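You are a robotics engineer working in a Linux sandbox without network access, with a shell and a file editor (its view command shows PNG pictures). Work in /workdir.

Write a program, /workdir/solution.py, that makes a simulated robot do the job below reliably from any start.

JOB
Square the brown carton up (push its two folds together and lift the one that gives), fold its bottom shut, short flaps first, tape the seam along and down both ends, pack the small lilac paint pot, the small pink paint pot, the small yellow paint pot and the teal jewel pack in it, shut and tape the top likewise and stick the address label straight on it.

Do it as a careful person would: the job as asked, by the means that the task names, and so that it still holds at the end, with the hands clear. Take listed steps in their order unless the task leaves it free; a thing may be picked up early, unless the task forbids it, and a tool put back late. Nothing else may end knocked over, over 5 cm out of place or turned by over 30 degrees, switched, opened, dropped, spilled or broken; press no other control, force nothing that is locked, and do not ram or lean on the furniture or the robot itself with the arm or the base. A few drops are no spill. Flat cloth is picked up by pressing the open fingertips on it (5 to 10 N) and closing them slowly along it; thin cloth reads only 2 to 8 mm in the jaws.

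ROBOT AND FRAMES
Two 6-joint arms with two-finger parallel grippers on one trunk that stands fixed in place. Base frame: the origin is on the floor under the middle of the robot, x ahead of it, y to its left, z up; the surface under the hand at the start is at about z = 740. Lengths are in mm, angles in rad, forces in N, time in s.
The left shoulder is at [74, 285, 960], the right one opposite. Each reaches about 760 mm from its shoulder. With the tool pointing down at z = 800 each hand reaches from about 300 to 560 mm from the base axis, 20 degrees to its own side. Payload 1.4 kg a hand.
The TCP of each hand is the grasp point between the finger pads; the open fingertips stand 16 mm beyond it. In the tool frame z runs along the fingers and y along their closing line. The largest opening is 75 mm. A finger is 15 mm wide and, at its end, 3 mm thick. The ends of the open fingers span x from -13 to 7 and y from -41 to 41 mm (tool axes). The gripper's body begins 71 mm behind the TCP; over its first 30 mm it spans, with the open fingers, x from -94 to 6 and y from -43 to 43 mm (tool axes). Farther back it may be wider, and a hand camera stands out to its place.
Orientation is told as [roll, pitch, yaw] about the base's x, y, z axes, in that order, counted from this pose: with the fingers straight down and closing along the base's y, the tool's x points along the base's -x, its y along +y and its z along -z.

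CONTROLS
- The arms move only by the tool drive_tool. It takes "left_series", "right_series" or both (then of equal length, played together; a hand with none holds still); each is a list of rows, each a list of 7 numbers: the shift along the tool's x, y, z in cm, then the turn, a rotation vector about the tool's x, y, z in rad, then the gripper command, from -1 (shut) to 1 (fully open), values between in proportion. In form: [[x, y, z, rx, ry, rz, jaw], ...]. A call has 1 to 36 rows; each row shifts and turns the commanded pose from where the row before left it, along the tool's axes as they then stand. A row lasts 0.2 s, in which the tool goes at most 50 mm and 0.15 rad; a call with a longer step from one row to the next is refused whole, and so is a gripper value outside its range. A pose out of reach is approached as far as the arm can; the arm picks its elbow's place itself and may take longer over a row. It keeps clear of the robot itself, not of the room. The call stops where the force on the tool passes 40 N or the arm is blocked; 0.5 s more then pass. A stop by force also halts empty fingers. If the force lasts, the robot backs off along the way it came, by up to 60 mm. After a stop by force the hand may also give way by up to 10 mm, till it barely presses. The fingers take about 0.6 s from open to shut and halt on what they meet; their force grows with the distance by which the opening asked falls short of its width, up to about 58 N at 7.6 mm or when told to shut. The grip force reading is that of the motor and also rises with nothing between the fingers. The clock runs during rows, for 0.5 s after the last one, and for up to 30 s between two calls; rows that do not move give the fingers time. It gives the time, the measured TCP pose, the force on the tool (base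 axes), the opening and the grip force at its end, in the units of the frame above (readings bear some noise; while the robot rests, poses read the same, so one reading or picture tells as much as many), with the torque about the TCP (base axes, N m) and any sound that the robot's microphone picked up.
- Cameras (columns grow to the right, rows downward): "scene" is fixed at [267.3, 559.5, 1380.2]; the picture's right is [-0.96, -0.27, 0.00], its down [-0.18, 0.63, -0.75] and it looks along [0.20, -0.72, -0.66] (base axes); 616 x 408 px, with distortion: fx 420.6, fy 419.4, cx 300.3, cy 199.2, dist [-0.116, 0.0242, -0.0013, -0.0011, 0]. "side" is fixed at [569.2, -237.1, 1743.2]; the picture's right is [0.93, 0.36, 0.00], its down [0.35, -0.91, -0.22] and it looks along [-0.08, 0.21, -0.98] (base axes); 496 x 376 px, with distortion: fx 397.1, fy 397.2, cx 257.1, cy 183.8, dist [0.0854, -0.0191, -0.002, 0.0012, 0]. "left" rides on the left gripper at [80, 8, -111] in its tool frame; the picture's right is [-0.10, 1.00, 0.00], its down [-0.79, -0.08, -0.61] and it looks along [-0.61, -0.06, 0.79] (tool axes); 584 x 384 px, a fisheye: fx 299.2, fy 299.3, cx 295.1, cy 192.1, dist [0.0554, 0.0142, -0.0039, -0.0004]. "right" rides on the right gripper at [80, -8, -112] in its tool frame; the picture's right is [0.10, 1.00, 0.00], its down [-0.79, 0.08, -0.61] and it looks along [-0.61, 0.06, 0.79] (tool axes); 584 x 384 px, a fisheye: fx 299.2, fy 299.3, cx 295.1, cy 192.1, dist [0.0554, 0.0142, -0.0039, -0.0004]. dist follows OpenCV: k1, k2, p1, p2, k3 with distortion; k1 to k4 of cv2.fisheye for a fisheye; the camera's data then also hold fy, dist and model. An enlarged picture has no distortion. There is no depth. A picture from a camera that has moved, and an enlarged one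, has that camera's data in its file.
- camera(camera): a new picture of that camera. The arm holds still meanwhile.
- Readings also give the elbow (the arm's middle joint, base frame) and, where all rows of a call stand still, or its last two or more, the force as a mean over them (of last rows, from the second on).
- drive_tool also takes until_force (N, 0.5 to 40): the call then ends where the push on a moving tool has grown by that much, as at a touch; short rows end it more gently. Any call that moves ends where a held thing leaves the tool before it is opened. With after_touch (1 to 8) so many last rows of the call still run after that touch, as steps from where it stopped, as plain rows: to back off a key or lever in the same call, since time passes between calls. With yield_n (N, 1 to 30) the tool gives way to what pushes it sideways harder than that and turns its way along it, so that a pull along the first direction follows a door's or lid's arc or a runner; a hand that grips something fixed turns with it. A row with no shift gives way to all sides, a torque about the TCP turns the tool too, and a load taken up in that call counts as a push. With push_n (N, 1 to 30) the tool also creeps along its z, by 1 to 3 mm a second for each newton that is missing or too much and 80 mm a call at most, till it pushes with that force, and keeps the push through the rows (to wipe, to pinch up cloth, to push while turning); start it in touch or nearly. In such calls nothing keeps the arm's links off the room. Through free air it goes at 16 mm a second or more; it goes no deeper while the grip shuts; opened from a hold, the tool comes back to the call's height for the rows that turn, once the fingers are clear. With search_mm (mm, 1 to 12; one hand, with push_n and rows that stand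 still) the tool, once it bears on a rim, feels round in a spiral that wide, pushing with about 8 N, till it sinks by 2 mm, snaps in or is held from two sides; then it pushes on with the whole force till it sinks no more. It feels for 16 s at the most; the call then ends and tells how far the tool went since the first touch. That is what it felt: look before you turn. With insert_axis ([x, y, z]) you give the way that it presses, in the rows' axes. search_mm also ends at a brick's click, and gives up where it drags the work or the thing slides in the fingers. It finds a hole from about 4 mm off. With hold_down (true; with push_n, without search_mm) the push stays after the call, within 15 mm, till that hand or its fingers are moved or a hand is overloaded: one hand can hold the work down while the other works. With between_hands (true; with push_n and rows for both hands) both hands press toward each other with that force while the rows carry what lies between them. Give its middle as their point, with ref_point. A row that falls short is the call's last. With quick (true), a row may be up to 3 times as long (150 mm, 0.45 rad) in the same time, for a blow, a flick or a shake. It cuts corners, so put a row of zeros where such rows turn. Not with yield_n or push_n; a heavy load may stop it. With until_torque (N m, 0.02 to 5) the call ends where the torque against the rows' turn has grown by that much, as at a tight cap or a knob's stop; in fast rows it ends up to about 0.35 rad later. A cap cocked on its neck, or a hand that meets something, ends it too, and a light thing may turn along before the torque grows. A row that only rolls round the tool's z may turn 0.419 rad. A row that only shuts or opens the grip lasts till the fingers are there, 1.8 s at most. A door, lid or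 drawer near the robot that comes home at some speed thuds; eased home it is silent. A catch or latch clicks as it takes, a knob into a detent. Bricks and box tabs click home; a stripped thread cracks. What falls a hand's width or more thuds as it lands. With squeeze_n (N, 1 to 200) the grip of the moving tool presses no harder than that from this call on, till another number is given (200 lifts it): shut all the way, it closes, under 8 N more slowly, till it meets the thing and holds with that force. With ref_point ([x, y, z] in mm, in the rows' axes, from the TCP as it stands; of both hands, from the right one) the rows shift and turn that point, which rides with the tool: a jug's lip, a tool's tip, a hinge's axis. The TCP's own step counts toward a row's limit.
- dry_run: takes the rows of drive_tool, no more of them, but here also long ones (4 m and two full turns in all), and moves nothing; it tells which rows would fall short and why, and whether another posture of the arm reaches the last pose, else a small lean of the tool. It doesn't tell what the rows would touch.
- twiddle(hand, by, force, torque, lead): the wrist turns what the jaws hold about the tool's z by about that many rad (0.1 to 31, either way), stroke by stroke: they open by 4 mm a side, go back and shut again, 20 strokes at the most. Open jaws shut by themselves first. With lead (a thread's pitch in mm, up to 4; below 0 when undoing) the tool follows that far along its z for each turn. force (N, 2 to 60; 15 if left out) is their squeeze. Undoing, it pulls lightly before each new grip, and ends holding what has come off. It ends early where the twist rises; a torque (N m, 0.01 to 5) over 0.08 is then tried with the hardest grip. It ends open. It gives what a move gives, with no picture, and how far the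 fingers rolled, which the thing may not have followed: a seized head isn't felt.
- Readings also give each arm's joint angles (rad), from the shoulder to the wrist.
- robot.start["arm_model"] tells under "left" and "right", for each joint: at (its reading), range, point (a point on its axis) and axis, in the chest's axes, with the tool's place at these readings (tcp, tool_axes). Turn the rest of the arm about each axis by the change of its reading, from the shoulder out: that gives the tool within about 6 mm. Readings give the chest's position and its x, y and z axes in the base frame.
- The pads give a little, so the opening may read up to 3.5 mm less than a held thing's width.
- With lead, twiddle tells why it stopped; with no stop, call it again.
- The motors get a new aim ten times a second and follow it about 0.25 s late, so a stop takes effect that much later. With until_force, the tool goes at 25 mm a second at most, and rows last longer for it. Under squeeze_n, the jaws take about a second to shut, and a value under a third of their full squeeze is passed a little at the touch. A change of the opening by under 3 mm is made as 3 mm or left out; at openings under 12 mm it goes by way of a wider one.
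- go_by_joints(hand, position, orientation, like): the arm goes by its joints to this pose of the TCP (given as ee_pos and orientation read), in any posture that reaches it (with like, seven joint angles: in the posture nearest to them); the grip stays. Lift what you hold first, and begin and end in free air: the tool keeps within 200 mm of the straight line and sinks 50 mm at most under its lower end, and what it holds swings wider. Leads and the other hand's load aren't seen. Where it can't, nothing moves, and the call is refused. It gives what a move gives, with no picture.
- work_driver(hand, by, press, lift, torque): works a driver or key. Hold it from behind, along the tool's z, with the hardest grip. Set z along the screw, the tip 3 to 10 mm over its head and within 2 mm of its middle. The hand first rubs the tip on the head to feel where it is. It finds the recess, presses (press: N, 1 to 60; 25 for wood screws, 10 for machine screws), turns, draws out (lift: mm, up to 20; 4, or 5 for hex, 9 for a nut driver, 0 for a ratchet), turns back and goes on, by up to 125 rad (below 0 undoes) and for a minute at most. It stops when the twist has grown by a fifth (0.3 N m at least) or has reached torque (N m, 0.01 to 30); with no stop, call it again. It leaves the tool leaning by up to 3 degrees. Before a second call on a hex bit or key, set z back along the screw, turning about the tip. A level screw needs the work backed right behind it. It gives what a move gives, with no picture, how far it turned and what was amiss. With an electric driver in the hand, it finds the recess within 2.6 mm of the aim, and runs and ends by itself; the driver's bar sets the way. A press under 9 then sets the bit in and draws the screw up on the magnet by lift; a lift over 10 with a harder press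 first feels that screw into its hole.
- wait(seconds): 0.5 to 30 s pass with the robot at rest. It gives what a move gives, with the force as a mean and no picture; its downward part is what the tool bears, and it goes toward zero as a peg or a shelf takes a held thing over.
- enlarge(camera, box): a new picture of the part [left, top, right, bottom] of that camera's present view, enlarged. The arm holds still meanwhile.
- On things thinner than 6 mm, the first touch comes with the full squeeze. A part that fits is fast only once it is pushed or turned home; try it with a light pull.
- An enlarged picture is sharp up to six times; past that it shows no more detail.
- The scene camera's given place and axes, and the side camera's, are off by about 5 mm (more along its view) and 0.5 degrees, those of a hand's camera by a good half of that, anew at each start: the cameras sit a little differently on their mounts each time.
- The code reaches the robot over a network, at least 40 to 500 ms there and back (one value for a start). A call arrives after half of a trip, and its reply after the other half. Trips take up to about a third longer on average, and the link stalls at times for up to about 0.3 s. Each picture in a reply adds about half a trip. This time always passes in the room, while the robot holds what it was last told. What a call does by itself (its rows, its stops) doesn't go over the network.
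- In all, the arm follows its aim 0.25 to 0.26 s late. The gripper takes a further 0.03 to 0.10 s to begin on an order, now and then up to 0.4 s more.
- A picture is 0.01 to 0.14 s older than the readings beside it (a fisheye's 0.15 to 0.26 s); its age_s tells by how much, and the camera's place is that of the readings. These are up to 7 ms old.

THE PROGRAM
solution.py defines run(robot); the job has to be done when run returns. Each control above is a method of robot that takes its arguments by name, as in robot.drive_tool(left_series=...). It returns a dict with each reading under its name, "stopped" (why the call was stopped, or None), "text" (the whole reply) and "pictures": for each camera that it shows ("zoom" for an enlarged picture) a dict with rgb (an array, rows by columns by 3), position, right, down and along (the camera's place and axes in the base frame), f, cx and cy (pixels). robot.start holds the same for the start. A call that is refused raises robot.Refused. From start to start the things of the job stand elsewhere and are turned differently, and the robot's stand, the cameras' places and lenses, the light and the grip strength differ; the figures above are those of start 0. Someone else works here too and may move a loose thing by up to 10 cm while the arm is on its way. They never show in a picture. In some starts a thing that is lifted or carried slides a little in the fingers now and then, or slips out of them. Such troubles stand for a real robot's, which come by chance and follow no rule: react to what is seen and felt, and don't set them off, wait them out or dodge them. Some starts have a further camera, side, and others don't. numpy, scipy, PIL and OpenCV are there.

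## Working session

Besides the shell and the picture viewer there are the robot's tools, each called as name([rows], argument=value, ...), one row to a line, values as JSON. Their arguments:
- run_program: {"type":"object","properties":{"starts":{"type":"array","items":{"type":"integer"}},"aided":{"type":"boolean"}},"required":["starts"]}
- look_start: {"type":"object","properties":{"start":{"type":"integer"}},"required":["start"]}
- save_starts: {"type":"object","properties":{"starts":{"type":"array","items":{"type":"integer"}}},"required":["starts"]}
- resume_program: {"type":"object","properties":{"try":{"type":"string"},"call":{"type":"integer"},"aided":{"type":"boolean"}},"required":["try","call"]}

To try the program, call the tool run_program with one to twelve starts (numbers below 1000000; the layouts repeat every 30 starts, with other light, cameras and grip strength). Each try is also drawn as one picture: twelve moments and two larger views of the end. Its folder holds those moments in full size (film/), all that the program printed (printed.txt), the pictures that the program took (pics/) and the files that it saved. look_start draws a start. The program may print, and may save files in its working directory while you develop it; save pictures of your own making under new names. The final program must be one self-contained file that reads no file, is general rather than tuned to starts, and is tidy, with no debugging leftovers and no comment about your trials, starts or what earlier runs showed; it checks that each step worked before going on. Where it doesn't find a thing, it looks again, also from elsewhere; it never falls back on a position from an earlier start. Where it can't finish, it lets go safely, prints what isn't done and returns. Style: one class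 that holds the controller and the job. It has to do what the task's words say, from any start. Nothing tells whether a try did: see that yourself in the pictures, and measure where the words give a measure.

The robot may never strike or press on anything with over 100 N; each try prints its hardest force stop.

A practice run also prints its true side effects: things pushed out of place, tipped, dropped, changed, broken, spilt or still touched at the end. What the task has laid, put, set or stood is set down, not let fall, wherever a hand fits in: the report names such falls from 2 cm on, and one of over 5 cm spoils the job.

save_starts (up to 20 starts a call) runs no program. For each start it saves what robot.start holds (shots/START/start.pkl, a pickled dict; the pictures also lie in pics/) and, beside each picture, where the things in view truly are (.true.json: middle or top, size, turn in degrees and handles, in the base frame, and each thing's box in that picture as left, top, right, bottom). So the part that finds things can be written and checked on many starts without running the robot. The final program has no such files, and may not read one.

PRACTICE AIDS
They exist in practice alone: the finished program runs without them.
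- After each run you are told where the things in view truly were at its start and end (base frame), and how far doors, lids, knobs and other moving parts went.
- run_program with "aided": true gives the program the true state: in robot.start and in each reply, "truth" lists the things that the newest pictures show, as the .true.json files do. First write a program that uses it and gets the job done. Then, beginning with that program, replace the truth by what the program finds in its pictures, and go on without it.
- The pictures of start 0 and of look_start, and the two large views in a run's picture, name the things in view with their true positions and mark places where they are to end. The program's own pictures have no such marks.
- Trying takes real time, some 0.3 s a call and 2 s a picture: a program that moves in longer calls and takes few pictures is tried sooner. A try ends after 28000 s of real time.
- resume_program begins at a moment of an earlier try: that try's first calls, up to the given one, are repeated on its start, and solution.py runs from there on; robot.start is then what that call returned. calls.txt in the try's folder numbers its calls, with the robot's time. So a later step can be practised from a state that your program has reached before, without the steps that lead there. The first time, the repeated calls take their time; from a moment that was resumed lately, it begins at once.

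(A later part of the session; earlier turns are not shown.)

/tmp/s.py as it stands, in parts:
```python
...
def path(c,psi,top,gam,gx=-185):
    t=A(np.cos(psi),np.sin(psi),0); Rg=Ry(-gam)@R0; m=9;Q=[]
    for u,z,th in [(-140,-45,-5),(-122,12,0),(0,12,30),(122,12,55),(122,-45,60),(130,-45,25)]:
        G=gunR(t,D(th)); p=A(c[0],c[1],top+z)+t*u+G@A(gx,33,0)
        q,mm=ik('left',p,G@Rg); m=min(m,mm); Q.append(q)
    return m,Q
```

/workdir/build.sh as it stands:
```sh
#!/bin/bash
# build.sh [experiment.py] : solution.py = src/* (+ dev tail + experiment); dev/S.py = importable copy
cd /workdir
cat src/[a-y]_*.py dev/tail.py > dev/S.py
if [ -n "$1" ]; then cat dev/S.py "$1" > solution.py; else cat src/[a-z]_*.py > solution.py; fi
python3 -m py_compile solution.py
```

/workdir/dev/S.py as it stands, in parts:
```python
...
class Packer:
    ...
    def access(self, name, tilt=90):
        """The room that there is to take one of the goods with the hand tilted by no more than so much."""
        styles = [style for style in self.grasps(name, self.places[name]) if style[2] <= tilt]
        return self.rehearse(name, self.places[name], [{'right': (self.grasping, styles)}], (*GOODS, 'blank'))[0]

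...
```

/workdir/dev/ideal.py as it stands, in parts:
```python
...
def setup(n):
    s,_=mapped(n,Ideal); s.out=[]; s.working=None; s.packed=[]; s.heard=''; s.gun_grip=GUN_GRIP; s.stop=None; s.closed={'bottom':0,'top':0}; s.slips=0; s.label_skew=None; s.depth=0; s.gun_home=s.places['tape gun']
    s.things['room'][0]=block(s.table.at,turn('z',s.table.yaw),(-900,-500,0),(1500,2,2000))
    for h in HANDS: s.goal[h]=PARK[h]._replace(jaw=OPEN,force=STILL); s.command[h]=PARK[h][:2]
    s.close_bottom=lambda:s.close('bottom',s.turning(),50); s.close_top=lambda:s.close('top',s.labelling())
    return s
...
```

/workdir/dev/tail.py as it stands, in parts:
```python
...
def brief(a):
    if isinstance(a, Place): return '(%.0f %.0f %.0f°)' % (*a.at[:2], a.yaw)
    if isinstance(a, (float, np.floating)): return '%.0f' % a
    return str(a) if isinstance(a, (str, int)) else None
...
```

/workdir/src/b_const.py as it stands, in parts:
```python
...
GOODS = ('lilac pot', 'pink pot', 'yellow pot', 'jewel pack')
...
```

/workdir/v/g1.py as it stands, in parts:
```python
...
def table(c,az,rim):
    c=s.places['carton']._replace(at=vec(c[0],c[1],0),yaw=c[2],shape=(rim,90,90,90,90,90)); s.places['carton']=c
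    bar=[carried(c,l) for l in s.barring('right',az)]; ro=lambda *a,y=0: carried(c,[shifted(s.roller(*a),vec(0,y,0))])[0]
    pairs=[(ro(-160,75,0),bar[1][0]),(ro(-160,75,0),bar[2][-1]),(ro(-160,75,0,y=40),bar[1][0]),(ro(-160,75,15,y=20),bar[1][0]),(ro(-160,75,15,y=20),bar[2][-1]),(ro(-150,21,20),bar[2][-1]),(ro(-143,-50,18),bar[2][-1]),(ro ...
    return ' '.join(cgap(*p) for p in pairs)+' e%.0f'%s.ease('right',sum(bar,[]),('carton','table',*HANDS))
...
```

```bash
cd /workdir; cat src/h_erect.py src/e_find.py; cat x/e2.py; cat dev/ideal.py
```

```text
    # ------------------------------------------------------------ from the flat blank to a standing carton

    def slide_blank(self, station):
        """Press a fingertip of each hand on the blank, the right one folding it flat if need be, and draw it to its place."""
        def sliding(hand, x, azimuth, tilt):
            way = touch((x, 15, 750), aim(azimuth, tilt), -UP)
            ways = towed(way._replace(force=-4 * UP), self.places['blank'], station, 2.5)
            rises = [self.far_fold(a)[0] - self.far_fold(2)[0] for a in np.arange(self.places['blank'].shape[0], 12, -12)]
            down = [shifted(way, rise, force=-4 * UP) if hand == 'right' else shifted(way, rise + 20 * UP) for rise in rises]
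            top = (down + [way])[0]._replace(force=STILL)
            return ([shifted(top, 60 * UP)], [shifted(top, 14 * UP)], down + [way._replace(force=-4 * UP)], ways,
                    [shifted(ways[-1], 10 * UP, force=STILL), shifted(ways[-1], 60 * UP, force=STILL)])

        place, task = self.places['blank'], {}
        for h, xs in zip(HANDS, ((60, 20), (-190, -150))):
            ahead = bearing((place.at + station.at) / 2 - BASE[h]) - (place.yaw + station.yaw) / 2 + 15 * SIDE[h]
            task[h] = sliding, [(x, ahead + d, tilt) for tilt in (15, 30, 45, 58) for x in xs for d in (0, -25, 25)]
        plan = self.approach('blank', task)
        self.follow(plan, 1, hold=1)
        self.follow(plan, 2, step=6, hold=1)
        self.follow(plan, 3, step=10, swing=.05, hold=1)
        self.follow(plan, 4, step=15)
        self.note('blank', station._replace(shape=(2,)))
        self.inspect('blank')

    @staticmethod
    def far_fold(opening):
        """The fold that rises as the blank opens, and the push toward the other fold that keeps it rising."""
        fold = vec(SLACK - LENGTH / 2, 0, TABLE + BOARD) + WIDTH * heading(180 - opening)[[0, 2, 1]]
        return fold, unit(vec(SLACK + LENGTH / 2, 0, TABLE) - fold) * np.interp(opening, (8, 15, 25, 35, 50, 108), (22, 18, 13, 9, 6.5, 5))

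    def stopping(self, openings, azimuth, tilt):
        """The left fingertip, leaning away on the table, stops the lower layer at the near fold."""
        def stop(opening, push):
            R = lean(azimuth, -np.interp(opening, (50, 108), (32, 50)), tilt)
            return touch((SLACK + LENGTH / 2 + 5, 0, TABLE + 1.5), R, -UP, (-push, 0, -2 - .07 * push))

        way, last = (stop(a, 0)._replace(force=STILL) for a in (2, openings[-1]))
        return ([shifted(way, vec(8, 0, 60))], [shifted(way, vec(1, 0, 14))], [stop(2, 0), stop(2, 0), stop(2, 4)],
                [stop(a, self.far_fold(a)[1][0]) for a in openings],
                [last, shifted(last, vec(12, 0, 20)), shifted(last, vec(50, 0, 65))])

    def breaking(self, hand, azimuth, tilt):
        """The shut right fingers overhang the far fold, lift it and push till the layers part."""
        def wedge(opening, push):
            R = lean(azimuth, -6 - .1 * opening, tilt)
            return Way(self.far_fold(opening)[0] + BOARD * UP - R @ vec(1.5, 5.5, 4), R, 0, vec(push))

        rising = (9, 10, 15, 25, 35, 50, 65)
        if hand == 'left':
            legs = self.stopping((2, *rising), azimuth, tilt)
            first = legs[3][0]
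            legs[3][:2] = [first._replace(force=first.force * share) for share in (.4, self.effort)]
            legs[4][:0] = [legs[3][-1]._replace(force=legs[3][-1].force * share) for share in (.7, .5)]
            return legs
        way = wedge(2, STILL)
        return ([shifted(way, vec(-22, 0, 60))], [shifted(way, vec(-20, 0, 14))],
                [shifted(way, vec(-18, 0, 1)), wedge(2, (1, 0, -1)), wedge(2, (5, 0, -1))],
                [wedge(9, self.far_fold(9)[1] * .4)] + [wedge(a, self.far_fold(a)[1] * (self.effort if a == 9 else 1)) for a in rising],
                [wedge(48, (2, 0, -1)), wedge(36, STILL), shifted(wedge(30, STILL), vec(-20, 0, 15)), shifted(wedge(30, STILL), vec(-30, 0, 60))])

    def squaring(self, hand, azimuth, tilt):
        """The open right fingers straddle the far fold and take it over, beyond square."""
        R, now = lean(azimuth, 22, tilt), self.places['blank'].shape[0]

        def cradle(opening, force=STILL):
            fold = self.far_fold(opening)[0] + BOARD * UP
            return touch(fold + vec(-BOARD + 19 / math.tan(deg(max(opening, 90))), 0, -19) + 25 * R[:, 1], R, -UP, force, 50)

        now = now if now > 12 else 25
        openings = np.linspace(now + 6, 108, 7)
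        if hand == 'left':
            return self.stopping(openings, azimuth, tilt)
        way, square = cradle(now), cradle(90)
        return ([shifted(way, vec(-24, 0, 60))], [shifted(way, vec(-22, 0, 20))],
                [shifted(way, vec(-20, 0, 3)), cradle(now, (1, 0, -1)), cradle(now, (4, 0, -1))],
                [cradle(a, self.far_fold(a)[1] - 2 * UP) for a in openings], [cradle(108, (1, 0, -11))] * 3,
                [cradle(a, (1.5, 0, -push)) for a, push in ((118, 10), (126, 9), (131, 8))],
                [cradle(a, (0, 0, -2)) for a in (122, 108, 95)] + [shifted(square, vec(x, 0, z)) for x, z in ((-10, 6), (-45, 12), (-75, 50))])

    def open_blank(self, task, expected):
        """Push the blank's folds together; returns the angle at which it stays."""
        plan = self.approach('blank', task)
        self.follow(plan, 1, step=15)
        self.settle(*HANDS)
        self.follow(plan, 2, step=5, hold=1)
        if norm(self.reply['left_ft_force']) > 14:
            plan['left'] = self.anchored('left', plan['left'])
        self.follow(plan, 3, step=6)
        self.follow(plan, 4, step=12)
        if len(plan['right']) > 5:
            self.note('blank', self.places['blank']._replace(shape=(108,)))
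            self.stand_by('left')
            self.follow(plan, 5, ['right'], step=6)
            for _ in range(2):
                self.call('wait', seconds=30)
            self.follow(plan, 6, ['right'], step=8)
        self.note('blank', self.places['blank']._replace(shape=(expected,)))
        return self.inspect('blank').shape[0]

    def tipping(self, hand, azimuth, tilt):
        """Pinched near its bottom flaps and lifted, the tube swings down onto its top flaps."""
        side, opening = SIDE[hand], max(self.places['blank'].shape[0], 80)
        R, inward = lean(azimuth, -42 * side, tilt), vec(-side, 0, 0)

        def pinch(y, z, gap=0, force=min(4.3 + .35 * self.slips, 5)):
            return touch((side * (113.5 + gap) - 25 / math.tan(deg(opening)), y, z), R, inward, force * inward)

        rising = (37, 800), (37, 840), (37, 880), (37, 900), (15, 903), (-10, 904), (-35, 901)
        return ([pinch(37, 860, 55, 0)], [pinch(37, 772, 22, 0), pinch(37, 768, 12, 0)], [pinch(37, 768)],
                [pinch(*point) for point in rising], [pinch(-35, 901, 0, 0), pinch(-35, 905, 45, 0)])

    def tip_up(self, task):
        """Stand the tube up; False if it is still lying.

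        The right fingertip lifts a little higher than the left one, which keeps the tube from folding up again;
        less so where the pinch already pushes the tube beyond square.
        """
        plan = self.approach('blank', task)
        self.follow(plan, 1, step=15)
        self.settle(*HANDS)
        self.follow(plan, 2, step=4, hold=4)
        lying = self.places['blank']
        pinched = self.track(self.pictures_of(self.middle('blank')), 'blank') or lying
        higher = np.clip(8 - .8 * (pinched.shape[0] - lying.shape[0]) + (0, -4, 4)[self.slips % 3], -5, 12)
        plan['right'][3] = [shifted(way, UP * np.interp(way.p[2], (832, 912), (higher, 0))) for way in plan['right'][3]]
        self.follow(plan, 3, step=9, hold=2)
        self.follow(plan, 4, step=12)
        standing = Place(lying.at + turn('z', lying.yaw) @ vec(-2, -85, 0), lying.yaw, (RIM['bottom'], 180 - lying.shape[0], 0, 0, 0, 0))
        return self.tell_apart({'blank': lying, 'carton': standing}) == 'carton'

    def erect(self):
        """Square the blank up and stand it on its top flaps."""
        def gripping(hand, azimuth, tilt):
            R, out = lean(azimuth, -42 * SIDE[hand], tilt), vec(SIDE[hand], 0, 0)
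            return out @ R[:, 0] < -.17 and beside(R, out)

        def crept(hand, *style):
            return [[shifted(way, vec(12 * (hand == 'left'), 0, 0)) for way in leg] for leg in self.squaring(hand, *style)]

        stops = [(-90 + d, tilt) for tilt in (5, 20, 30) for d in (0, -20, 20)]
        pinches = [(-90 + d, tilt) for tilt in (20, 30, 10, 0, 40, -10) for d in (0, -6, 6, -12, 12, -19, 19)]
        breaking = {'left': (self.breaking, stops), 'right': (self.breaking, [(-90, tilt) for tilt in (12, 22, 32, 42)])}
        squaring = {'left': (self.squaring, stops), 'right': (self.squaring, [(-90, tilt) for tilt in (15, 25, 35, 45, 5)])}
        tipping = {h: (self.tipping, [style for style in pinches if gripping(h, *style)]) for h in HANDS}
        ideal = Place(vec(*WORK, 0) + vec(0, 10 + 2 * self.table.yaw, 0), 95 + self.table.yaw / 2)
        feet = np.c_[np.vstack([lattice((-95, 95), (-105, 105)), [(-170, 0)]]), np.zeros(5)]
        tasks = [breaking, {h: (crept, styles) for h, (_, styles) in squaring.items()}, tipping]
        for k in range(9):
            if 'carton' in self.places:
                return
            opening = self.places['blank'].shape[0]
            to_do = [tipping] if opening > 76 else [squaring, tipping]
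            if opening < 13 or self.rehearse('blank', self.places['blank'], to_do)[0] < max(-4 * k, -14):
                self.position('blank', self.slide_blank, ideal, range(-24, 25, 8), tasks, feet)
                if k == 0:
                    self.gather()
            opening = self.places['blank'].shape[0]
            if opening > 76:
                self.slips += not self.tip_up(tipping)
            else:
                opened = self.open_blank(*((breaking, 25) if opening < 13 else (squaring, 85))) > 13
                self.effort = 1.1 if opened else min(self.effort + .15, 1.4)
        raise Trouble('the carton does not square up')

    # ------------------------------------------------------------ keeping track of things

    def inset(self, points):
        """How far points lie inside the table's near and side edges."""
        own = (points - self.table.at) @ turn('z', self.table.yaw)
        return np.minimum(own[..., 0], np.minimum(own[..., 1], self.table.shape[0] - own[..., 1]))

    def note(self, name, place):
        self.places[name], self.things[name] = place, blocks_of(name, place)
        return place

    def forget(self, name):
        self.things.pop(name, None)
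        return self.places.pop(name)

    def search(self, views, name, allowed=True):
        """Find a thing anywhere on the table."""
        kind = KINDS[name]
        for guess in scout(views, kind.marks, kind.yaws, (self.inset(MAP) > 10) & allowed):
            if guess.match > .05:
                place = fit(views, kind.model, guess._replace(shape=(2,) * (name == 'blank')), (5, *kind.spread))
                if place.match > kind.least - .05 and place.doubt[:2].max() < 4:
                    return place
        return None

    def map_table(self, shots):
        """Find the table and everything on it, and level the calibration by them."""
        shots, found = [self.tinted(shot) for shot in shots], {}
        small = ('tape gun', 'label', *GOODS)
        for names, reaches in ((small[:1], (20, 14, 10, 7, 5, 4)), (small, (8, 6, 4, 3, 3)), ((*small, 'blank', 'card'), ())):
            views = [self.place(shot) for shot in shots]
            self.table = table_frame(views)
            found.update((name, place) for name in names if name not in found
                         for place in [self.search(views, name)] if place)
            self.level(shots, found, reaches)
        for name, place in found.items():
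            self.note(name, fit(views, KINDS[name].model, place, (2, *KINDS[name].spread)))
        corner, axes, width = self.table.at, turn('z', self.table.yaw), self.table.shape[0]
        self.things['room'] = [block(corner, axes, (-900, -500, 0), (1500, 2, 2000))]
        beside = ((MAP - corner) @ axes)[(votes(views, 'teal', TABLE + 20) > .3) & (self.inset(MAP) < 0)]
        beside = beside[(beside[:, 0] > 0) & (beside[:, 1] > width)]
        if len(beside) > 100:
            low, high = np.percentile(beside, (1, 99), 0)
            self.things['room'].append(block(corner, axes, (*low[:2] - 10, 0), (*high[:2] + 10, TABLE + 45)))
        for h in HANDS:
            self.goal[h] = Way(*self.pose(h), *self.goal[h][2:])

    def pictures_of(self, point):
        """Views from the fixed cameras, and from the hand cameras that face a point."""
        names = list(self.fixed)
        for h in HANDS:
            (p, R), (offset, axes) = self.pose(h), self.mount[h]
            if unit(point - p - R @ offset) @ R @ axes[:, 2] > .55:
                names.append(h)
        return [self.look(name) for name in names]

    def watch(self, hand, point, distance, aside=0):
        """Take a hand to where its camera has a clear view of a point."""
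        offset, axes = self.mount[hand]
        ahead = bearing(point - BASE[hand]) + aside
        for share, tilt, swing in itertools.product((1, .8, 1.25, 1.6), (25, 10, 40, 55, 0), (0, 20, -20, 40, -40)):
            R = aim(ahead - SIDE[hand] * swing, tilt)
            way = Way(point - R @ (axes @ unit((0, -.3, 1)) * distance * share + offset), R, OPEN, STILL)
            if self.ease(hand, [way], floor=25) > 25:
                with contextlib.suppress(Trouble):
                    return self.travel(hold=4, **{hand: way})
                break
        return self.travel(hold=4, **{hand: PARK[hand]})

    def middle(self, name):
        blocks = self.things[name]
        return np.mean([b.centre for b in blocks], 0)

    def track(self, views, name):
        """A thing's place in some views: where it was last, or else near there. None if it is not made out."""
        def best(starts, spread):
            return max((fit(views, kind.model, start, spread) for start in starts), key=lambda place: place.match)

        kind, last = KINDS[name], self.places[name]
        found = [best([last], (6, *kind.spread))]
        if name == 'blank' and found[0].match < .75:
            found.append(best([last._replace(shape=(opening,)) for opening in (2, 12, 25, 40, 55, 70, 85)], (14, 6, 6)))
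        if max(place.match for place in found) < (.62 if name == 'carton' else .72):
            near = norm(MAP - last.at) < 280
            if name in ('blank', 'carton'):
                lump = [('brown', TABLE + 12 + (self.middle(name)[2] - TABLE) * .8, np.vstack([ring(35), ring(75)]))]
                peak = (next(scout(views, lump, [0], (self.inset(MAP) > 0) & near)).at - self.middle(name))[:2]
                for shape in [last.shape] + [place.shape for place in found[1:] if abs(place.shape[0] - last.shape[0]) > 10]:
                    starts = [nudged(last._replace(shape=shape), np.r_[xy, yaw, np.zeros(len(shape))])
                              for yaw in (0, -20, 20, -40, 40) for xy in np.vstack([(0, 0), peak, peak + ring(45, count=6)])]
                    found.append(best([best(starts, np.r_[30, 15, np.minimum(kind.spread[1:], 2)])], (6, *kind.spread)))
            if name != 'carton':
                found += filter(None, [self.search(views, name, near)])
        place = max(found, key=lambda place: place.match)
        if norm(place.at - last.at) > 6:
            place = best([place], (6, *kind.spread))
        return place if place.match > kind.least and place.doubt[:2].max() < 2.2 else None

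    def locate(self, name, hands=HANDS):
        """Measure a thing's place anew; where that fails, some hands go to look from elsewhere."""
        for aside in (0, 35, -35, None):
            place = self.track(self.pictures_of(self.middle(name)), name)
            if place:
                return self.note(name, place)
            if aside is not None:
                for h in hands:
                    self.watch(h, self.middle(name), 400, aside)
        raise Trouble(f'the {name} is not to be seen')

    def inspect(self, name, hands=HANDS):
        """Step back and measure a thing's place."""
        for h in hands:
            self.watch(h, self.middle(name), 400)
        return self.locate(name, hands)

    def tell_apart(self, states):
        """Of some places, each under the name of its kind, keep the one that the pictures bear out; returns that name."""
        for name, place in states.items():
            self.note(name, place)
        middle = np.mean([self.middle(name) for name in states], 0)
        for aside in (0, 35, -35):
            for h in HANDS:
                self.watch(h, middle, 400, aside)
            views = self.pictures_of(middle)
            found = {name: place for name in states for place in [self.track(views, name)] if place}
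            if found:
                for name in states:
                    self.forget(name)
                name = max(found, key=lambda name: found[name].match)
                self.note(name, found[name])
                return name
        raise Trouble('the carton is not to be seen')

    def seek(self, name):
        """Look all over the table for a thing that has not been seen."""
        for x, y in ((200, 150), (400, 150), (120, 330), (300, 380), (150, 750), (400, 750)):
            point = self.table.at + turn('z', self.table.yaw) @ vec(x, y, TABLE)
            self.watch('right' if y < 500 else 'left', point, 330)
            place = self.search(self.pictures_of(point), name)
            if place:
                return self.note(name, place)
        raise Trouble(f'the {name} is nowhere to be seen')

def walls_seen(s):
    c = s.places['carton']; G = turn('z', c.yaw); z = c.shape[0] - 25
    for sgn in (-1, 1):
        P = c.at + G @ vec(sgn * 114, 0, z); best = []
        for hand in HANDS:
            for az in range(-120, 121, 15):
                for tilt in (20, 40, 60):
                    for off in (-40, -20, 0, 20, 40):
                        R = aim(az, tilt); o, A = s.mount[hand]; d = R @ A @ unit(vec(math.tan(deg(off)), -.25, 1)); w = Way(P - 250 * d - R @ o, R, OPEN)
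                        sc = -sgn * d @ G[:, 0]
                        if sc > .25 and s.solve(hand, w)[1] > .1: best.append((sc, hand, w))
        for sc, hand, w in sorted(best, key=lambda b: -b[0]):
            if s.ease(hand, [w]) > 14:
                s.travel(hold=5, **{hand: w}); s.look(hand); log('wall', sgn, hand, '%.2f' % sc, s.n); s.stand_by(hand); break
def run(robot):
    s = Dev(robot); spying(s); s.verbose = False; carry_on(s)
    for n in s.fixed: s.look(n)
    if len(s.done) == 8:
        with contextlib.suppress(Exception): walls_seen(s)
"""python3 ../dev/ideal.py [layouts] [-v] : the whole job with an ideal robot; reports reach and clearance problems"""
from see1 import *
import see1, io
def _fit(views,model,place,spread,reach=None):
    f=sys._getframe(1).f_code.co_name
    return place._replace(match=0 if f=='label_on_feeder' else 1-.01*(len(place.shape)==6 and (place.shape[2]==5)+(place.shape[4]==5))-(len(place.shape)==2 and place.shape[0]!=0)*.1)
import S as SS
SS.fit=_fit
class Ideal(Dev):
    verbose=None; t=0
    def call(s,control,**k):
        s.t+=k.get('seconds',.3); s.reply=dict(s.reply,t=s.t); return s.reply
    def pose(s,h): return s.goal[h][:2]
    def width(s,h): return s.goal[h].jaw or (21.8 if h=='left' else 43)
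    def look(s,n): return make_view(n,s.robot.start['pictures'][n])
    def track(s,v,name): return s.places[name]._replace(doubt=None)
    def settle(s,*h,**k): s.t+=1.2
    def save(s,name=''): pass
    def play(s,plans,**k):
        st=[f.name for f in traceback.extract_stack() if f.filename.endswith('S.py') and f.name not in('move','g','_follow','follow','swing_to','attempt')]
        leg=[f.frame.f_locals['leg'] for f in __import__('inspect').stack(0) if f.function=='_follow']
        free='travel' in st or 'convey' in st; worst={}
        for steps in zip(*plans.values()):
            for h,(c,w,b) in zip(plans,steps): s.command[h],s.goal[h],s.bias[h]=c,w,b
            for h,(c,w,b) in zip(plans,steps):
                q,m=s.solve(h,w); names=['table','chest','shoulder','arm']+[n for n,bs in s.things.items() for _ in bs]; g=s.gaps(h,q,Way(),() if free else ('table',))
                qc=inverse(h,*c)[0]; cb=body(chain(h,qc),w.jaw); o=HANDS[h=='left']; ob=body(chain(o,inverse(o,*s.command[o])[0]),s.goal[o].jaw)
                for n,v in list(zip(names,g))+[('margin',100*m+2),('cmdchest',clearance(cb,CHEST).min()+8),('cmdarm',(spatial.distance.cdist(cb[:,:3],ob[:,:3])-cb[:,3:]-ob[:,3]).min())]:
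                    if v<0 and (free or n not in (s.working,'blank','carton') and not(n=='table' and s.cargo[h] is not None)) and v<worst.get((h,n),0): worst[h,n]=v
        worst={k:v for k,v in worst.items() if v<{'blank':-8,'arm':-29}.get(k[1],-3) or k[1] in('margin','cmdarm','cmdchest')}
        if worst: s.out.append(f' !{[n for n in st if n not in ("travel","approach","position")][-1]}{leg or ""} '+' '.join(f'{h[0]}:{n}{v:.0f}' for (h,n),v in worst.items()))
        s.t+=.2*len(next(iter(plans.values())))+.8; s.heard+='rip'+'snap'*(getattr(s,'stop',None) is not None and tuple(s.stop[:3:2])==(132,25)); s.reply=dict(s.reply,t=s.t)
    def approach(s,name,*a,**k): s.working=name; return super().approach(name,*a,**k)
    def choose_station(s,name,*a,**k):
        t=time.process_time(); r=Packer.choose_station(s,name,*a,**k); f=[x.name for x in traceback.extract_stack() if x.name not in('g','position','set_up','choose_station')][-1]
        v=s.rehearse(name,r[0],a[2],GOODS)[0]
        if r[0] is not s.places[name] or v<8 or time.process_time()-t>4: s.out.append(f'{f[-5:]}{brief(r[0])}{min(v,14):.0f}'+('' if r[1] is r[0] else ' via'+brief(r[1]))+('' if r[0] is not s.places[name] else ' stay')+(f' cpu{time.process_time()-t:.0f}' if time.process_time()-t>4 else ''))
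        return r
    def stage(s,st):
        r=Packer.stage(s,st); s.out.append('%.1f'%r[0]) if r[0]<1 else 0; return r
    def tell_apart(s,st):
        s.forget('blank'); s.note('carton',st['carton']); [s.watch(h,s.middle('carton'),400) for h in HANDS]; return 'carton'
    def feel_gun(s): s.hold_gun(vec(-199,33.7,759.5),aim(180,3)); return 3
    def relocate(s,name,*a): p=s.places[name]; r=super().relocate(name,*a); s.out.append('reloc '+name.split()[0]+'(%d %d>%d %d)'%(*p.at[:2],*s.places[name].at[:2])); return r
STEPS=[('erect',),('close_bottom',),('flip',),('pack',),('close_top',),('stick_label',),('return_gun',)]
def setup(n):
    s,_=mapped(n,Ideal); s.out=[]; s.working=None; s.packed=[]; s.heard=''; s.gun_grip=GUN_GRIP; s.stop=None; s.closed={'bottom':0,'top':0}; s.slips=0; s.label_skew=None; s.depth=0; s.gun_home=s.places['tape gun']
    s.things['room'][0]=block(s.table.at,turn('z',s.table.yaw),(-900,-500,0),(1500,2,2000))
    for h in HANDS: s.goal[h]=PARK[h]._replace(jaw=OPEN,force=STILL); s.command[h]=PARK[h][:2]
    s.close_bottom=lambda:s.close('bottom',s.turning(),50); s.close_top=lambda:s.close('top',s.labelling())
    return s
def job(n):
    s=setup(n); t0=time.process_time()
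    for step in STEPS:
        try: getattr(s,step[0])(*step[1:])
        except Exception as e:
            s.out.append(f'FAILED {step[0]} {e!r} '+str([(f.name,f.lineno) for f in traceback.extract_tb(e.__traceback__) if f.name!='g'][-4:])); break
    return f'== {n}: sim {s.t:.0f} cpu {time.process_time()-t0:.0f}: '+'; '.join(k for k,_ in itertools.groupby(s.out)).replace(';   !','\n   !')
if __name__=='__main__':
    ns=[int(a) for a in sys.argv[1:] if a.isdigit()] or LAYS
    for r in pmap(job,ns): print(r)
```

```bash
cd /workdir; export OMP_NUM_THREADS=1; ./build.sh x/e2.py; cd v; time timeout 560 python3 ../dev/ideal.py 0 1 4 6 10 2>&1 | cut -c1-1200
```

```text
== 0: sim 1161 cpu 35: erect(375 30 87°)14 cpu14; reloc lilac(460 -258>460 -380); reloc yellow(529 -183>440 -300); longs(400 20 28°)14; 0.8; h_gun(408 464 70°)14; pack(380 -40 35°)14; pack(380 -40 52°)14; 0.4; 0.9; horts(500 20 85°)14; longs(400 20 28°)14; 0.8
== 1: sim 1151 cpu 35: erect(400 -19 87°)13 cpu12; reloc pink(356 -227>300 -460); horts(400 3 90°)14; longs(400 3 22°)14; 0.9; h_gun(383 415 70°)14; pack(380 -57 35°)14; pack(380 -57 52°)14; 0.4; 0.9; horts(500 3 85°)14;  !fold_shorts[4] l:cmdarm-1 r:cmdarm-1; longs(400 3 22°)14; 0.8
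== 4: sim 1218 cpu 57: erect(400 120 110°)10 via(403 165 155°) cpu33; reloc pink(517 -125>540 -200); erect(400 95 110°)14; horts(425 45 90°)14; longs(425 45 28°)14; 0.8; h_gun(360 528 85°)14; pack(405 10 35°)14; pack(405 10 52°)14; 0.4; 0.9; reloc jewel(702 -155>540 -200); reloc lilac(753 -102>540 -200); horts(500 20 90°)14; longs(425 45 28°)14; 0.8
== 6: sim 1192 cpu 57: erect(425 120 118°)14 via(349 131 149°) cpu33; reloc jewel(528 -150>560 -220); erect(425 120 118°)14; horts(425 45 90°)14; longs(425 45 28°)13; 1.0; h_gun(360 528 85°)14; pack(405 10 35°)14; pack(405 10 52°)14; 0.4; 0.9; reloc pink(706 -60>540 -200); horts(500 20 90°)13; longs(425 45 28°)14; 0.8
== 10: sim 1137 cpu 38: erect(450 30 111°)7 cpu15; erect(450 30 111°)7 stay; horts(400 2 90°)14; longs(425 27 28°)14; 0.8; h_gun(433 414 70°)14; pack(405 -58 35°)14; pack(405 -58 52°)14; 0.4; 0.9; horts(500 -23 85°)13; longs(425 27 28°)14; 0.8
real	2m11.874s
user	3m42.366s
sys	0m0.268s
```

```bash
cd /workdir; cat src/i_fold.py src/l_label.py
```

```text
    # ------------------------------------------------------------ moving the carton and folding its flaps

    @staticmethod
    def pinches(out, ahead):
        """Tool axes for a fingertip on a wall that faces out, the handiest first. Its back edge would slip."""
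        styles = itertools.product(range(-90, 91, 10), (0, 25, -25, 40, -40, 50, -50, 65, -65), range(-15, 91, 15))
        styles = sorted(styles, key=lambda style: abs(style[0]) + abs(style[1]) + abs(style[2] - 30))
        return [R for swing, sideways, tilt in styles for R in [lean(ahead + swing, sideways, tilt)] if out @ R[:, 0] < -.08 and beside(R, out)]

    def sliding(self, hand, end, out, R):
        now = self.places['carton']
        way = touch(out * (113.5, 78.5, 0) + UP * min(now.shape[0] - 28, 840), R, -out, -4.5 * out)
        ways, away = towed(way, now, end, .4 + .2 * len(self.packed)), turn('z', end.yaw - now.yaw) @ out
        return ([shifted(way, 45 * out + 15 * UP, force=STILL)], [shifted(way, 12 * out, force=STILL)], [way], ways,
                [shifted(ways[-1], gap * away, force=STILL) for gap in (0, 40)])

    def stage(self, station):
        """How far toward a place the carton can be slid with one pinch, and the task of doing so."""
        now, best, least = self.places['carton'], None, -15
        for share in vec(1, .8, .65, .5, .35, .2) * min(1, 60 / abs(station.yaw - now.yaw + 1e-6)):
            end = now._replace(at=now.at + (station.at - now.at) * share, yaw=now.yaw + (station.yaw - now.yaw) * share)
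            yaw = (now.yaw + end.yaw) / 2
            for wall in sorted(range(-180, 181, 90), key=lambda wall: abs(wall + yaw - 90))[:2]:
                task = {h: (self.sliding, [(end, out, R) for R in self.pinches(out, bearing((now.at + end.at) / 2 - BASE[h]) - yaw)])
                        for h in HANDS for out in [SIDE[h] * heading(wall)]}
                value = self.rehearse('carton', now, [task], GOODS, least + 3)[0]
                if value > least + 3:
                    best, least = (share, end, task), value
                if least > 6:
                    return best
        if best is None:
            raise Trouble('the hands cannot get at the carton')
        return best

    def bring(self, station):
        """Pinch the carton between a fingertip of each hand and slide it to its place, in stages if need be."""
        for _ in range(5):
            share, end, task = self.stage(station)
            self.clear_for('carton', task)
            plan = self.approach('carton', task)
            self.follow(plan, 1, step=15)
            self.settle(*HANDS, tries=1)
            self.follow(plan, 2, step=4, hold=2)
            self.follow(plan, 3, step=9, swing=.05, hold=2)
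            self.follow(plan, 4, step=12)
            self.note('carton', end)
            self.locate('carton')
            if share == 1:
                return

    def usual(self, at, yaw):
        """A place for the carton, moved to the right where the table leaves the tape gun little room."""
        return Place(vec(*at, 0) - vec(0, .35, 0) * max(145 - self.inset(vec(400, 300, 0)), 0), yaw)

    def set_up(self, yaw, swings, tasks, at=WORK, overhang=15, sweep=0):
        """Have the carton stand where some tasks can be done."""
        feet = np.c_[lattice((overhang - 114, 114 - overhang), (overhang - 79, 79 - overhang)), np.zeros(4)]
        self.position('carton', self.bring, self.usual(at, yaw), swings, tasks, feet, sweep)

    def expect(self, short=None, long=None):
        """Note the angle at which the short or the long flaps should now stand."""
        place = self.places['carton']
        flaps = [old if new is None else new for old, new in zip(place.shape[2:], (long, short) * 2)]
        self.note('carton', place._replace(shape=(*place.shape[:2], *flaps)))

    def read_flaps(self, *angles):
        """See at which of some angles each long flap stands."""
        views, place = self.pictures_of(self.middle('carton')), self.places['carton']
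        starts = [place._replace(shape=(*place.shape[:2], right, 90, left, 90)) for right in angles for left in angles]
        self.note('carton', max((fit(views, standing_carton, start, (6, *KINDS['carton'].spread)) for start in starts),
                                key=lambda place: place.match))

    def tucking(self, hand, swing, level):
        """A fingertip takes a short flap over and on down, so that it springs back no higher than level.

        It starts out level: on its back edge it would slip, and let the tube fold up.
        """
        side, rim = SIDE[hand], self.places['carton'].shape[0]

        def push(angle, force=0, gap=0, tilt=level):
            out, on = hinged(vec(-side, 0, 0), angle)
            R = aim(90 + 90 * side + swing * np.interp(angle, (20, 70), (1, .3)),
                    np.interp(angle, (0, 18, 35, 60, 90, 120, 150), (tilt, tilt - 11, tilt - 29, 56, 50, 32, 15)))
            return touch(vec(111.8 * side, 0, rim - 4) + 60 * out - (2 + gap) * on, R, on, force * on)

        return ([shifted(push(0, gap=40), 15 * UP)], [push(0, gap=10)], [push(0, 2), push(18, 4), push(35, 5)],
                [push(a, 5) for a in (55, 75, 90, 105, 120, 135, 150)],
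                [push(a) for a in (135, 120, 105, 90, 60)] + [shifted(push(0, gap=25, tilt=50), 30 * UP)])

    def lag(self, plan, leg):
        """How far a hand has stayed behind at the end of a leg, in the direction in which it pushes."""
        return max((legs[leg][-1].p - self.pose(h)[0]) @ unit(legs[leg][-1].force) for h, legs in plan.items())

    def fold_shorts(self):
        """Fold both short flaps in together; long flaps that lean into their way are first drawn apart."""
        task = {h: (self.tucking, [(swing * SIDE[h], level) for level in (96, 91) for swing in (12, 18, 24)]) for h in HANDS}
        blocked = False
        for _ in range(4):
            if blocked or max(self.places['carton'].shape[2::2]) > 4.5:
                self.spread()
            self.set_up(90, (0, -5, 5, -10, 10, 15), [task])
            plan = self.approach('carton', task)
            self.follow(plan, 1, step=15)
            self.settle(*HANDS, tries=1)
            blocked = self.follow(plan, 2, step=8, hold=2) or self.lag(plan, 2) > 15
            if blocked:
                self.move(**{h: legs[1] + legs[0] for h, legs in plan.items()}, step=12)
                self.inspect('carton')
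                continue
            folded = not self.follow(plan, 3, step=8, hold=10) and self.lag(plan, 3) < 8
            self.follow(plan, 4, step=14)
            self.expect(short=90)
            self.locate('carton')
            if folded:
                return
        raise Trouble('the short flaps do not go down')

    def edging(self, hand, angles, azimuth, tilt):
        """Level fingers bear on a long flap's edge and draw it through some angles."""
        side, shape = SIDE[hand], self.places['carton'].shape
        rim, now = shape[0], np.clip(shape[3 + side], 0, 50)

        def edge(angle):
            out, on = hinged(vec(0, -side, 0), angle)
            R = aim(azimuth, np.interp(angle, (68, 90), (tilt, 78)))
            point = vec(15 * side, 77 * side, rim) + FLAP * out - on * np.interp(angle, (0, 30), (0, 1.7))
            draw = 7.5 * np.clip((angle - now) / (8 + .6 * now), -.5, 1)
            return Way(point - R @ vec(7, 0, 3), R, 0, on * draw - out * np.interp(angle, (0, 20, 70), (11, 9, 0)))

        first, last, clear = edge(now), edge(angles[-1]), np.interp(angles[-1], (0, 90), (35, 75))
        return ([shifted(first, 48 * UP, force=STILL)], [shifted(first, 9 * UP, force=STILL)], [first],
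                [edge(max(angle, now) if angle > 0 else angle) for angle in angles],
                [shifted(last, shift, force=STILL) for shift in (20 * UP, clear * UP, vec(0, 70 * side, clear + 20))])

    def drawing(self, *angles):
        return {h: (self.edging, [(angles, azimuth, tilt) for tilt in (92, 86) for azimuth in azimuths])
                for h, azimuths in zip(HANDS, ((-90, -78, -102, -66), (66, 59, 53)))}

    def draw_longs(self, task):
        """Draw both long flaps together; returns by how much each hand has stayed too high.

        A hand that sinks past its flap's edge comes up again and reaches farther in.
        """
        plan, across = self.approach('carton', task), heading(self.places['carton'].yaw + 90)
        for last in (False, False, True):
            self.follow(plan, 1, step=15, hold=1)
            self.settle(*HANDS)
            self.follow(plan, 2, hold=1)
            missed = [h for h in HANDS if self.pose(h)[0][2] < self.goal[h].p[2] - 18]
            if last or not missed:
                break
            self.move(**{h: [shifted(legs[1][0], 8 * SIDE[h] * across * (h in missed)), legs[0][0]] for h, legs in plan.items()}, step=12)
            for h in missed:
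                plan[h] = [[shifted(way, -8 * SIDE[h] * across) for way in leg] for leg in plan[h]]
        self.follow(plan, 3, step=6, hold=10)
        above = vec([self.pose(h)[0][2] - plan[h][3][-1].p[2] for h in HANDS])
        self.follow(plan, 4, step=14)
        return above

    def spread(self):
        task = self.drawing(-5, -10, -14)
        self.set_up(28, range(-12, 19, 6), [task])
        self.draw_longs(task)
        self.expect(long=-5)
        self.inspect('carton')

    def fold_longs(self, later, sweep):
        """Crease both long flaps shut together; they spring back about half way."""
        task = self.drawing(8, 16, 26, 38, 50, 62, 76, 90)
        for _ in range(3):
            self.set_up(28, range(-12, 19, 6), [task, *later], sweep=sweep)
            above = self.draw_longs(task)
            if -9 < above.min() and above.max() < 27:
                self.expect(long=47)
                return self.inspect('carton')
            self.read_flaps(47, 5)
            self.inspect('carton')
        raise Trouble('the long flaps do not fold')

    # ------------------------------------------------------------ the label

    @staticmethod
    def stacked(swing, tilt):
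        """Tool axes with one finger over the other, swung to the left about their closing line."""
        return aim(0, tilt, -90) @ turn('y', -swing)

    def peeling(self, hand, swing, tilt):
        """The fingers take the end that stands off the feeder and draw the label up."""
        def tips(x, z, jaw):
            return tip_at(vec(x - 41, 0, 815 + z), self.stacked(swing, tilt), jaw=jaw)

        return ([tips(-36, 12, 30)], [tips(-26, 0, 30)], [tips(0, 0, 30)],
                [tips(x, z, 0) for x, z in ((3, 20), (8, 45), (14, 75), (14, 125))])

    def sticking(self, hand, swing, tilt):
        """The label's free end touches the top first; a left fingertip presses it down toward the right fingers."""
        def held(x, z, jaw=0):
            return tip_at(vec(x, LABEL_ASIDE, RIM['top'] + 1.7 + z), self.stacked(swing, tilt), jaw=jaw)

        def finger(x, y, z, force=0):
            return tip_at(vec(x, y + LABEL_ASIDE, RIM['top'] + 3.7 + z), aim(swing, tilt), -force * UP)

        def dabs(*spots):
            return [finger(*spot, z, force) for spot in spots for z, force in ((14, 0), (3, 0), (0, 6), (0, 6), (3, 0), (14, 0))]

        if hand == 'left':
            return ([finger(46, 0, 150)], [finger(46, 0, 40)] + dabs((46, 0), (28, 0), (10, 0))[:-2],
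                    dabs((10, 0), (-10, 0), (-28, 0), (-44, 0), *lattice((-44, -14, 16, 46), (23, -23)))[4:] + [finger(46, -23, 60)])
        return ([held(-10, 125)], [held(-10, 72), held(-22, 52), held(-33, 28), held(-40, 6)],
                [held(-40, 12, 14)] * 4 + [held(-75, 16, 14), held(-120, 50, 14)])

    def labelling(self):
        return {'left': (self.sticking, [(swing, tilt) for swing in (-90, -115, -135, -70) for tilt in (65, 50, 35)]),
                'right': (self.sticking, [(self.label_skew or 0, 55)])}

    def label_on_feeder(self):
        return fit([self.look(name) for name in self.fixed], KINDS['label'].model, self.places['label'], (1, 1)).match > .4

    def peel(self):
        """Take the label off its feeder, and note by how much the fingers are swung from its length."""
        task = {'right': (self.peeling, [(swing, tilt) for swing in (0, -11, 11, -22, 22, -33, 33) for tilt in (65, 55, 75, 48)])}
        self.clear_for('label', task)
        for _ in range(3):
            plan, place = self.approach('label', task), self.places['label']
            self.follow(plan, 1, step=8)
            self.settle('right')
            self.follow(plan, 2, step=6)
            self.settle('right')
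            self.grip('right', 0, squeeze_n=200)
            self.label_skew = math.degrees(math.asin(self.pose('right')[1][:, 2] @ heading(place.yaw + 90)))
            self.follow(plan, 3, step=5, hold=4)
            self.cargo['right'] = np.vstack([beads(4, (x, 0, 16), (x, y, z)) for x in (-38, 38) for y, z in ((0, 115), (-80, 75))])
            self.travel(hold=4, right=carried(self.places['carton'], self.sticking('right', self.label_skew, 55)[0])[0])
            if not self.label_on_feeder():
                return
            self.cargo['right'] = self.label_skew = None
        raise Trouble('the label does not come off its feeder')

    def stick_label(self):
        if self.cargo['right'] is None:
            if self.label_skew is not None and not self.label_on_feeder():
                raise Trouble('there is no second label to put it right with')
            self.label_skew = None
            self.set_up(25, range(-24, 25, 6), [self.labelling()])
            self.peel()
        task = self.labelling()
        plan = self.approach('carton', {'right': task['right']})
        self.settle('right')
        self.follow(plan, 1, ['right'], step=5, hold=1)
        self.cargo['right'] = None
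        plan['left'] = self.styled('left', self.places['carton'], *task['left'], ['carton'])[0]
        self.travel(left=plan['left'][0][0])
        self.follow(plan, 1, ['left'], step=7, hold=1)
        self.follow(plan, 2, ['right'], step=5)
        self.follow(plan, 2, ['left'], step=8)
        carton = self.inspect('carton')
        wanted = Place(carton.at + turn('z', carton.yaw) @ vec(0, LABEL_ASIDE, RIM['top'] + 2 - 815.5), carton.yaw)
        stuck = fit(self.pictures_of(self.middle('carton')), KINDS['label'].model, wanted, (12, 6))
        if stuck.match < .3 or abs(stuck.yaw - carton.yaw) > 10:
            raise Trouble('the label does not lie straight on the carton')
```

```bash
cd /workdir; grep -n "def blocks_of" -A42 src/b_see.py; grep -n "def hold_of" -A12 src/*.py; cat > v/p12.py <<'EOF'
import sys; sys.path.insert(0,'../dev')
from ideal import *
for n in (12,15):
    s=setup(n)
    print(n, 'table', s.table.at, s.table.yaw, s.table.shape)
    for k,p in s.places.items(): print('  ',k,brief(p), '%.0f'%s.access(k) if k in GOODS else '')
EOF
cd v; OMP_NUM_THREADS=1 python3 p12.py; ls ../shots/12/pics ../shots/15/pics 2>/dev/null | head -20; ls ../runs/100_start42/
```

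```text
252:def blocks_of(name, place):
253-    return [block(place.at, turn('z', place.yaw), *box) for box in KINDS[name].blocks(*place.shape)]
254-
255-
256-HANDLE, ROLLER = vec(-197, 33, 765), vec(0, 0, 769)      # in the frame of the lying gun
257-GUN_GRIP = HANDLE - 5 * UP, aim(180, -1)                 # the left hand's pose on it, once it has sagged
258-GUN_TILTS = 5, 15, 25, -5, 35, -15
259-FLOOR = TABLE + 2 * BOARD + .5
260-
261-
262-def held_gun(pitch, rise):
263-    return [(colour, (faces - HANDLE) @ turn('y', pitch).T + HANDLE + rise * UP) for colour, faces in KINDS['tape gun'].model()]
264-
265-
266-def cargo_of(name, place, pose):
267-    """Points all round a thing, in the axes of the tool that holds it."""
268-    points = shell(blocks_of(name, place))
269-    return np.c_[(points[:, :3] - pose[0]) @ pose[1], points[:, 3]]
270-
271-
272-def gun_cargo(p, R):
273-    return cargo_of('tape gun', Place(STILL, 0), (p, R))
274-
275-
276-def hold_of(name, place, pose):
277-    """The middle of a thing's foot and points all round it, in the axes of the tool that holds it."""
278-    return (place.at + TABLE * UP - pose[0]) @ pose[1], cargo_of(name, place, pose)
279-
280-
281-def table_frame(views):
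282-    """The near right corner of the green table top, its yaw and its width."""
283-    green = cv2.morphologyEx((votes(views, 'green', TABLE) > .5).astype(np.uint8), cv2.MORPH_OPEN, disc(2))
284-    patches = ndimage.label(green)[0]
285-    points = MAP_LOW + MAP_STEP * np.argwhere((np.bincount(patches.ravel())[patches] > 600) & (patches > 0))
286-    if len(points) < 3000:
287-        raise Trouble('the table is not seen')
288-    hull = points[spatial.ConvexHull(points).vertices]
289-
290-    def hugging(yaw):
291-        own = hull @ turn('z', yaw)[:2, :2]
292-        return sum(np.ptp(own[own[:, k] < own[:, k].min() + 8, 1 - k]) for k in (0, 1))
293-
294-    yaws = np.arange(-20, 65, .5)
src/b_see.py:276:def hold_of(name, place, pose):
src/b_see.py-277-    """The middle of a thing's foot and points all round it, in the axes of the tool that holds it."""
src/b_see.py-278-    return (place.at + TABLE * UP - pose[0]) @ pose[1], cargo_of(name, place, pose)
src/b_see.py-279-
src/b_see.py-280-
src/b_see.py-281-def table_frame(views):
src/b_see.py-282-    """The near right corner of the green table top, its yaw and its width."""
src/b_see.py-283-    green = cv2.morphologyEx((votes(views, 'green', TABLE) > .5).astype(np.uint8), cv2.MORPH_OPEN, disc(2))
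src/b_see.py-284-    patches = ndimage.label(green)[0]
src/b_see.py-285-    points = MAP_LOW + MAP_STEP * np.argwhere((np.bincount(patches.ravel())[patches] > 600) & (patches > 0))
src/b_see.py-286-    if len(points) < 3000:
src/b_see.py-287-        raise Trouble('the table is not seen')
src/b_see.py-288-    hull = points[spatial.ConvexHull(points).vertices]
12 table [ 656.2 -394.6    0. ] 44.75 (np.float64(937.1476806447569),)
   tape gun (397 464 54°) 
   label (662 -17 43°) 
   lilac pot (600 -69 5°) 12
   pink pot (462 -85 -8°) 21
   yellow pot (751 -80 -2°) -13
   jewel pack (648 -185 115°) 20
   blank (414 218 142°) 
   card (749 250 56°) 
15 table [ 591.3 -116.1    0. ] 44.75 (np.float64(771.9673111863044),)
   tape gun (325 712 53°) 
   label (651 276 60°) 
   lilac pot (525 216 9°) 14
   pink pot (725 105 -3°) -147
   yellow pot (490 131 6°) 34
   jewel pack (617 122 95°) 4
   blank (285 412 138°) 
../shots/12/pics:
000_left.json
000_left.png
000_left.true.json
000_right.json
000_right.png
000_right.true.json
000_scene.json
000_scene.png
000_scene.true.json
000_side.json
000_side.png
000_side.true.json

../shots/15/pics:
000_left.json
000_left.png
000_left.true.json
000_right.json
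000_right.png
calls.txt
film
film.png
log.txt
pics
printed.txt
shots.pkl
solution.py
st_242.pkl
st_280.pkl
st_30.pkl
st_338.pkl
st_455.pkl
st_500.pkl
st_560.pkl
st_742.pkl
st_814.pkl
views
```

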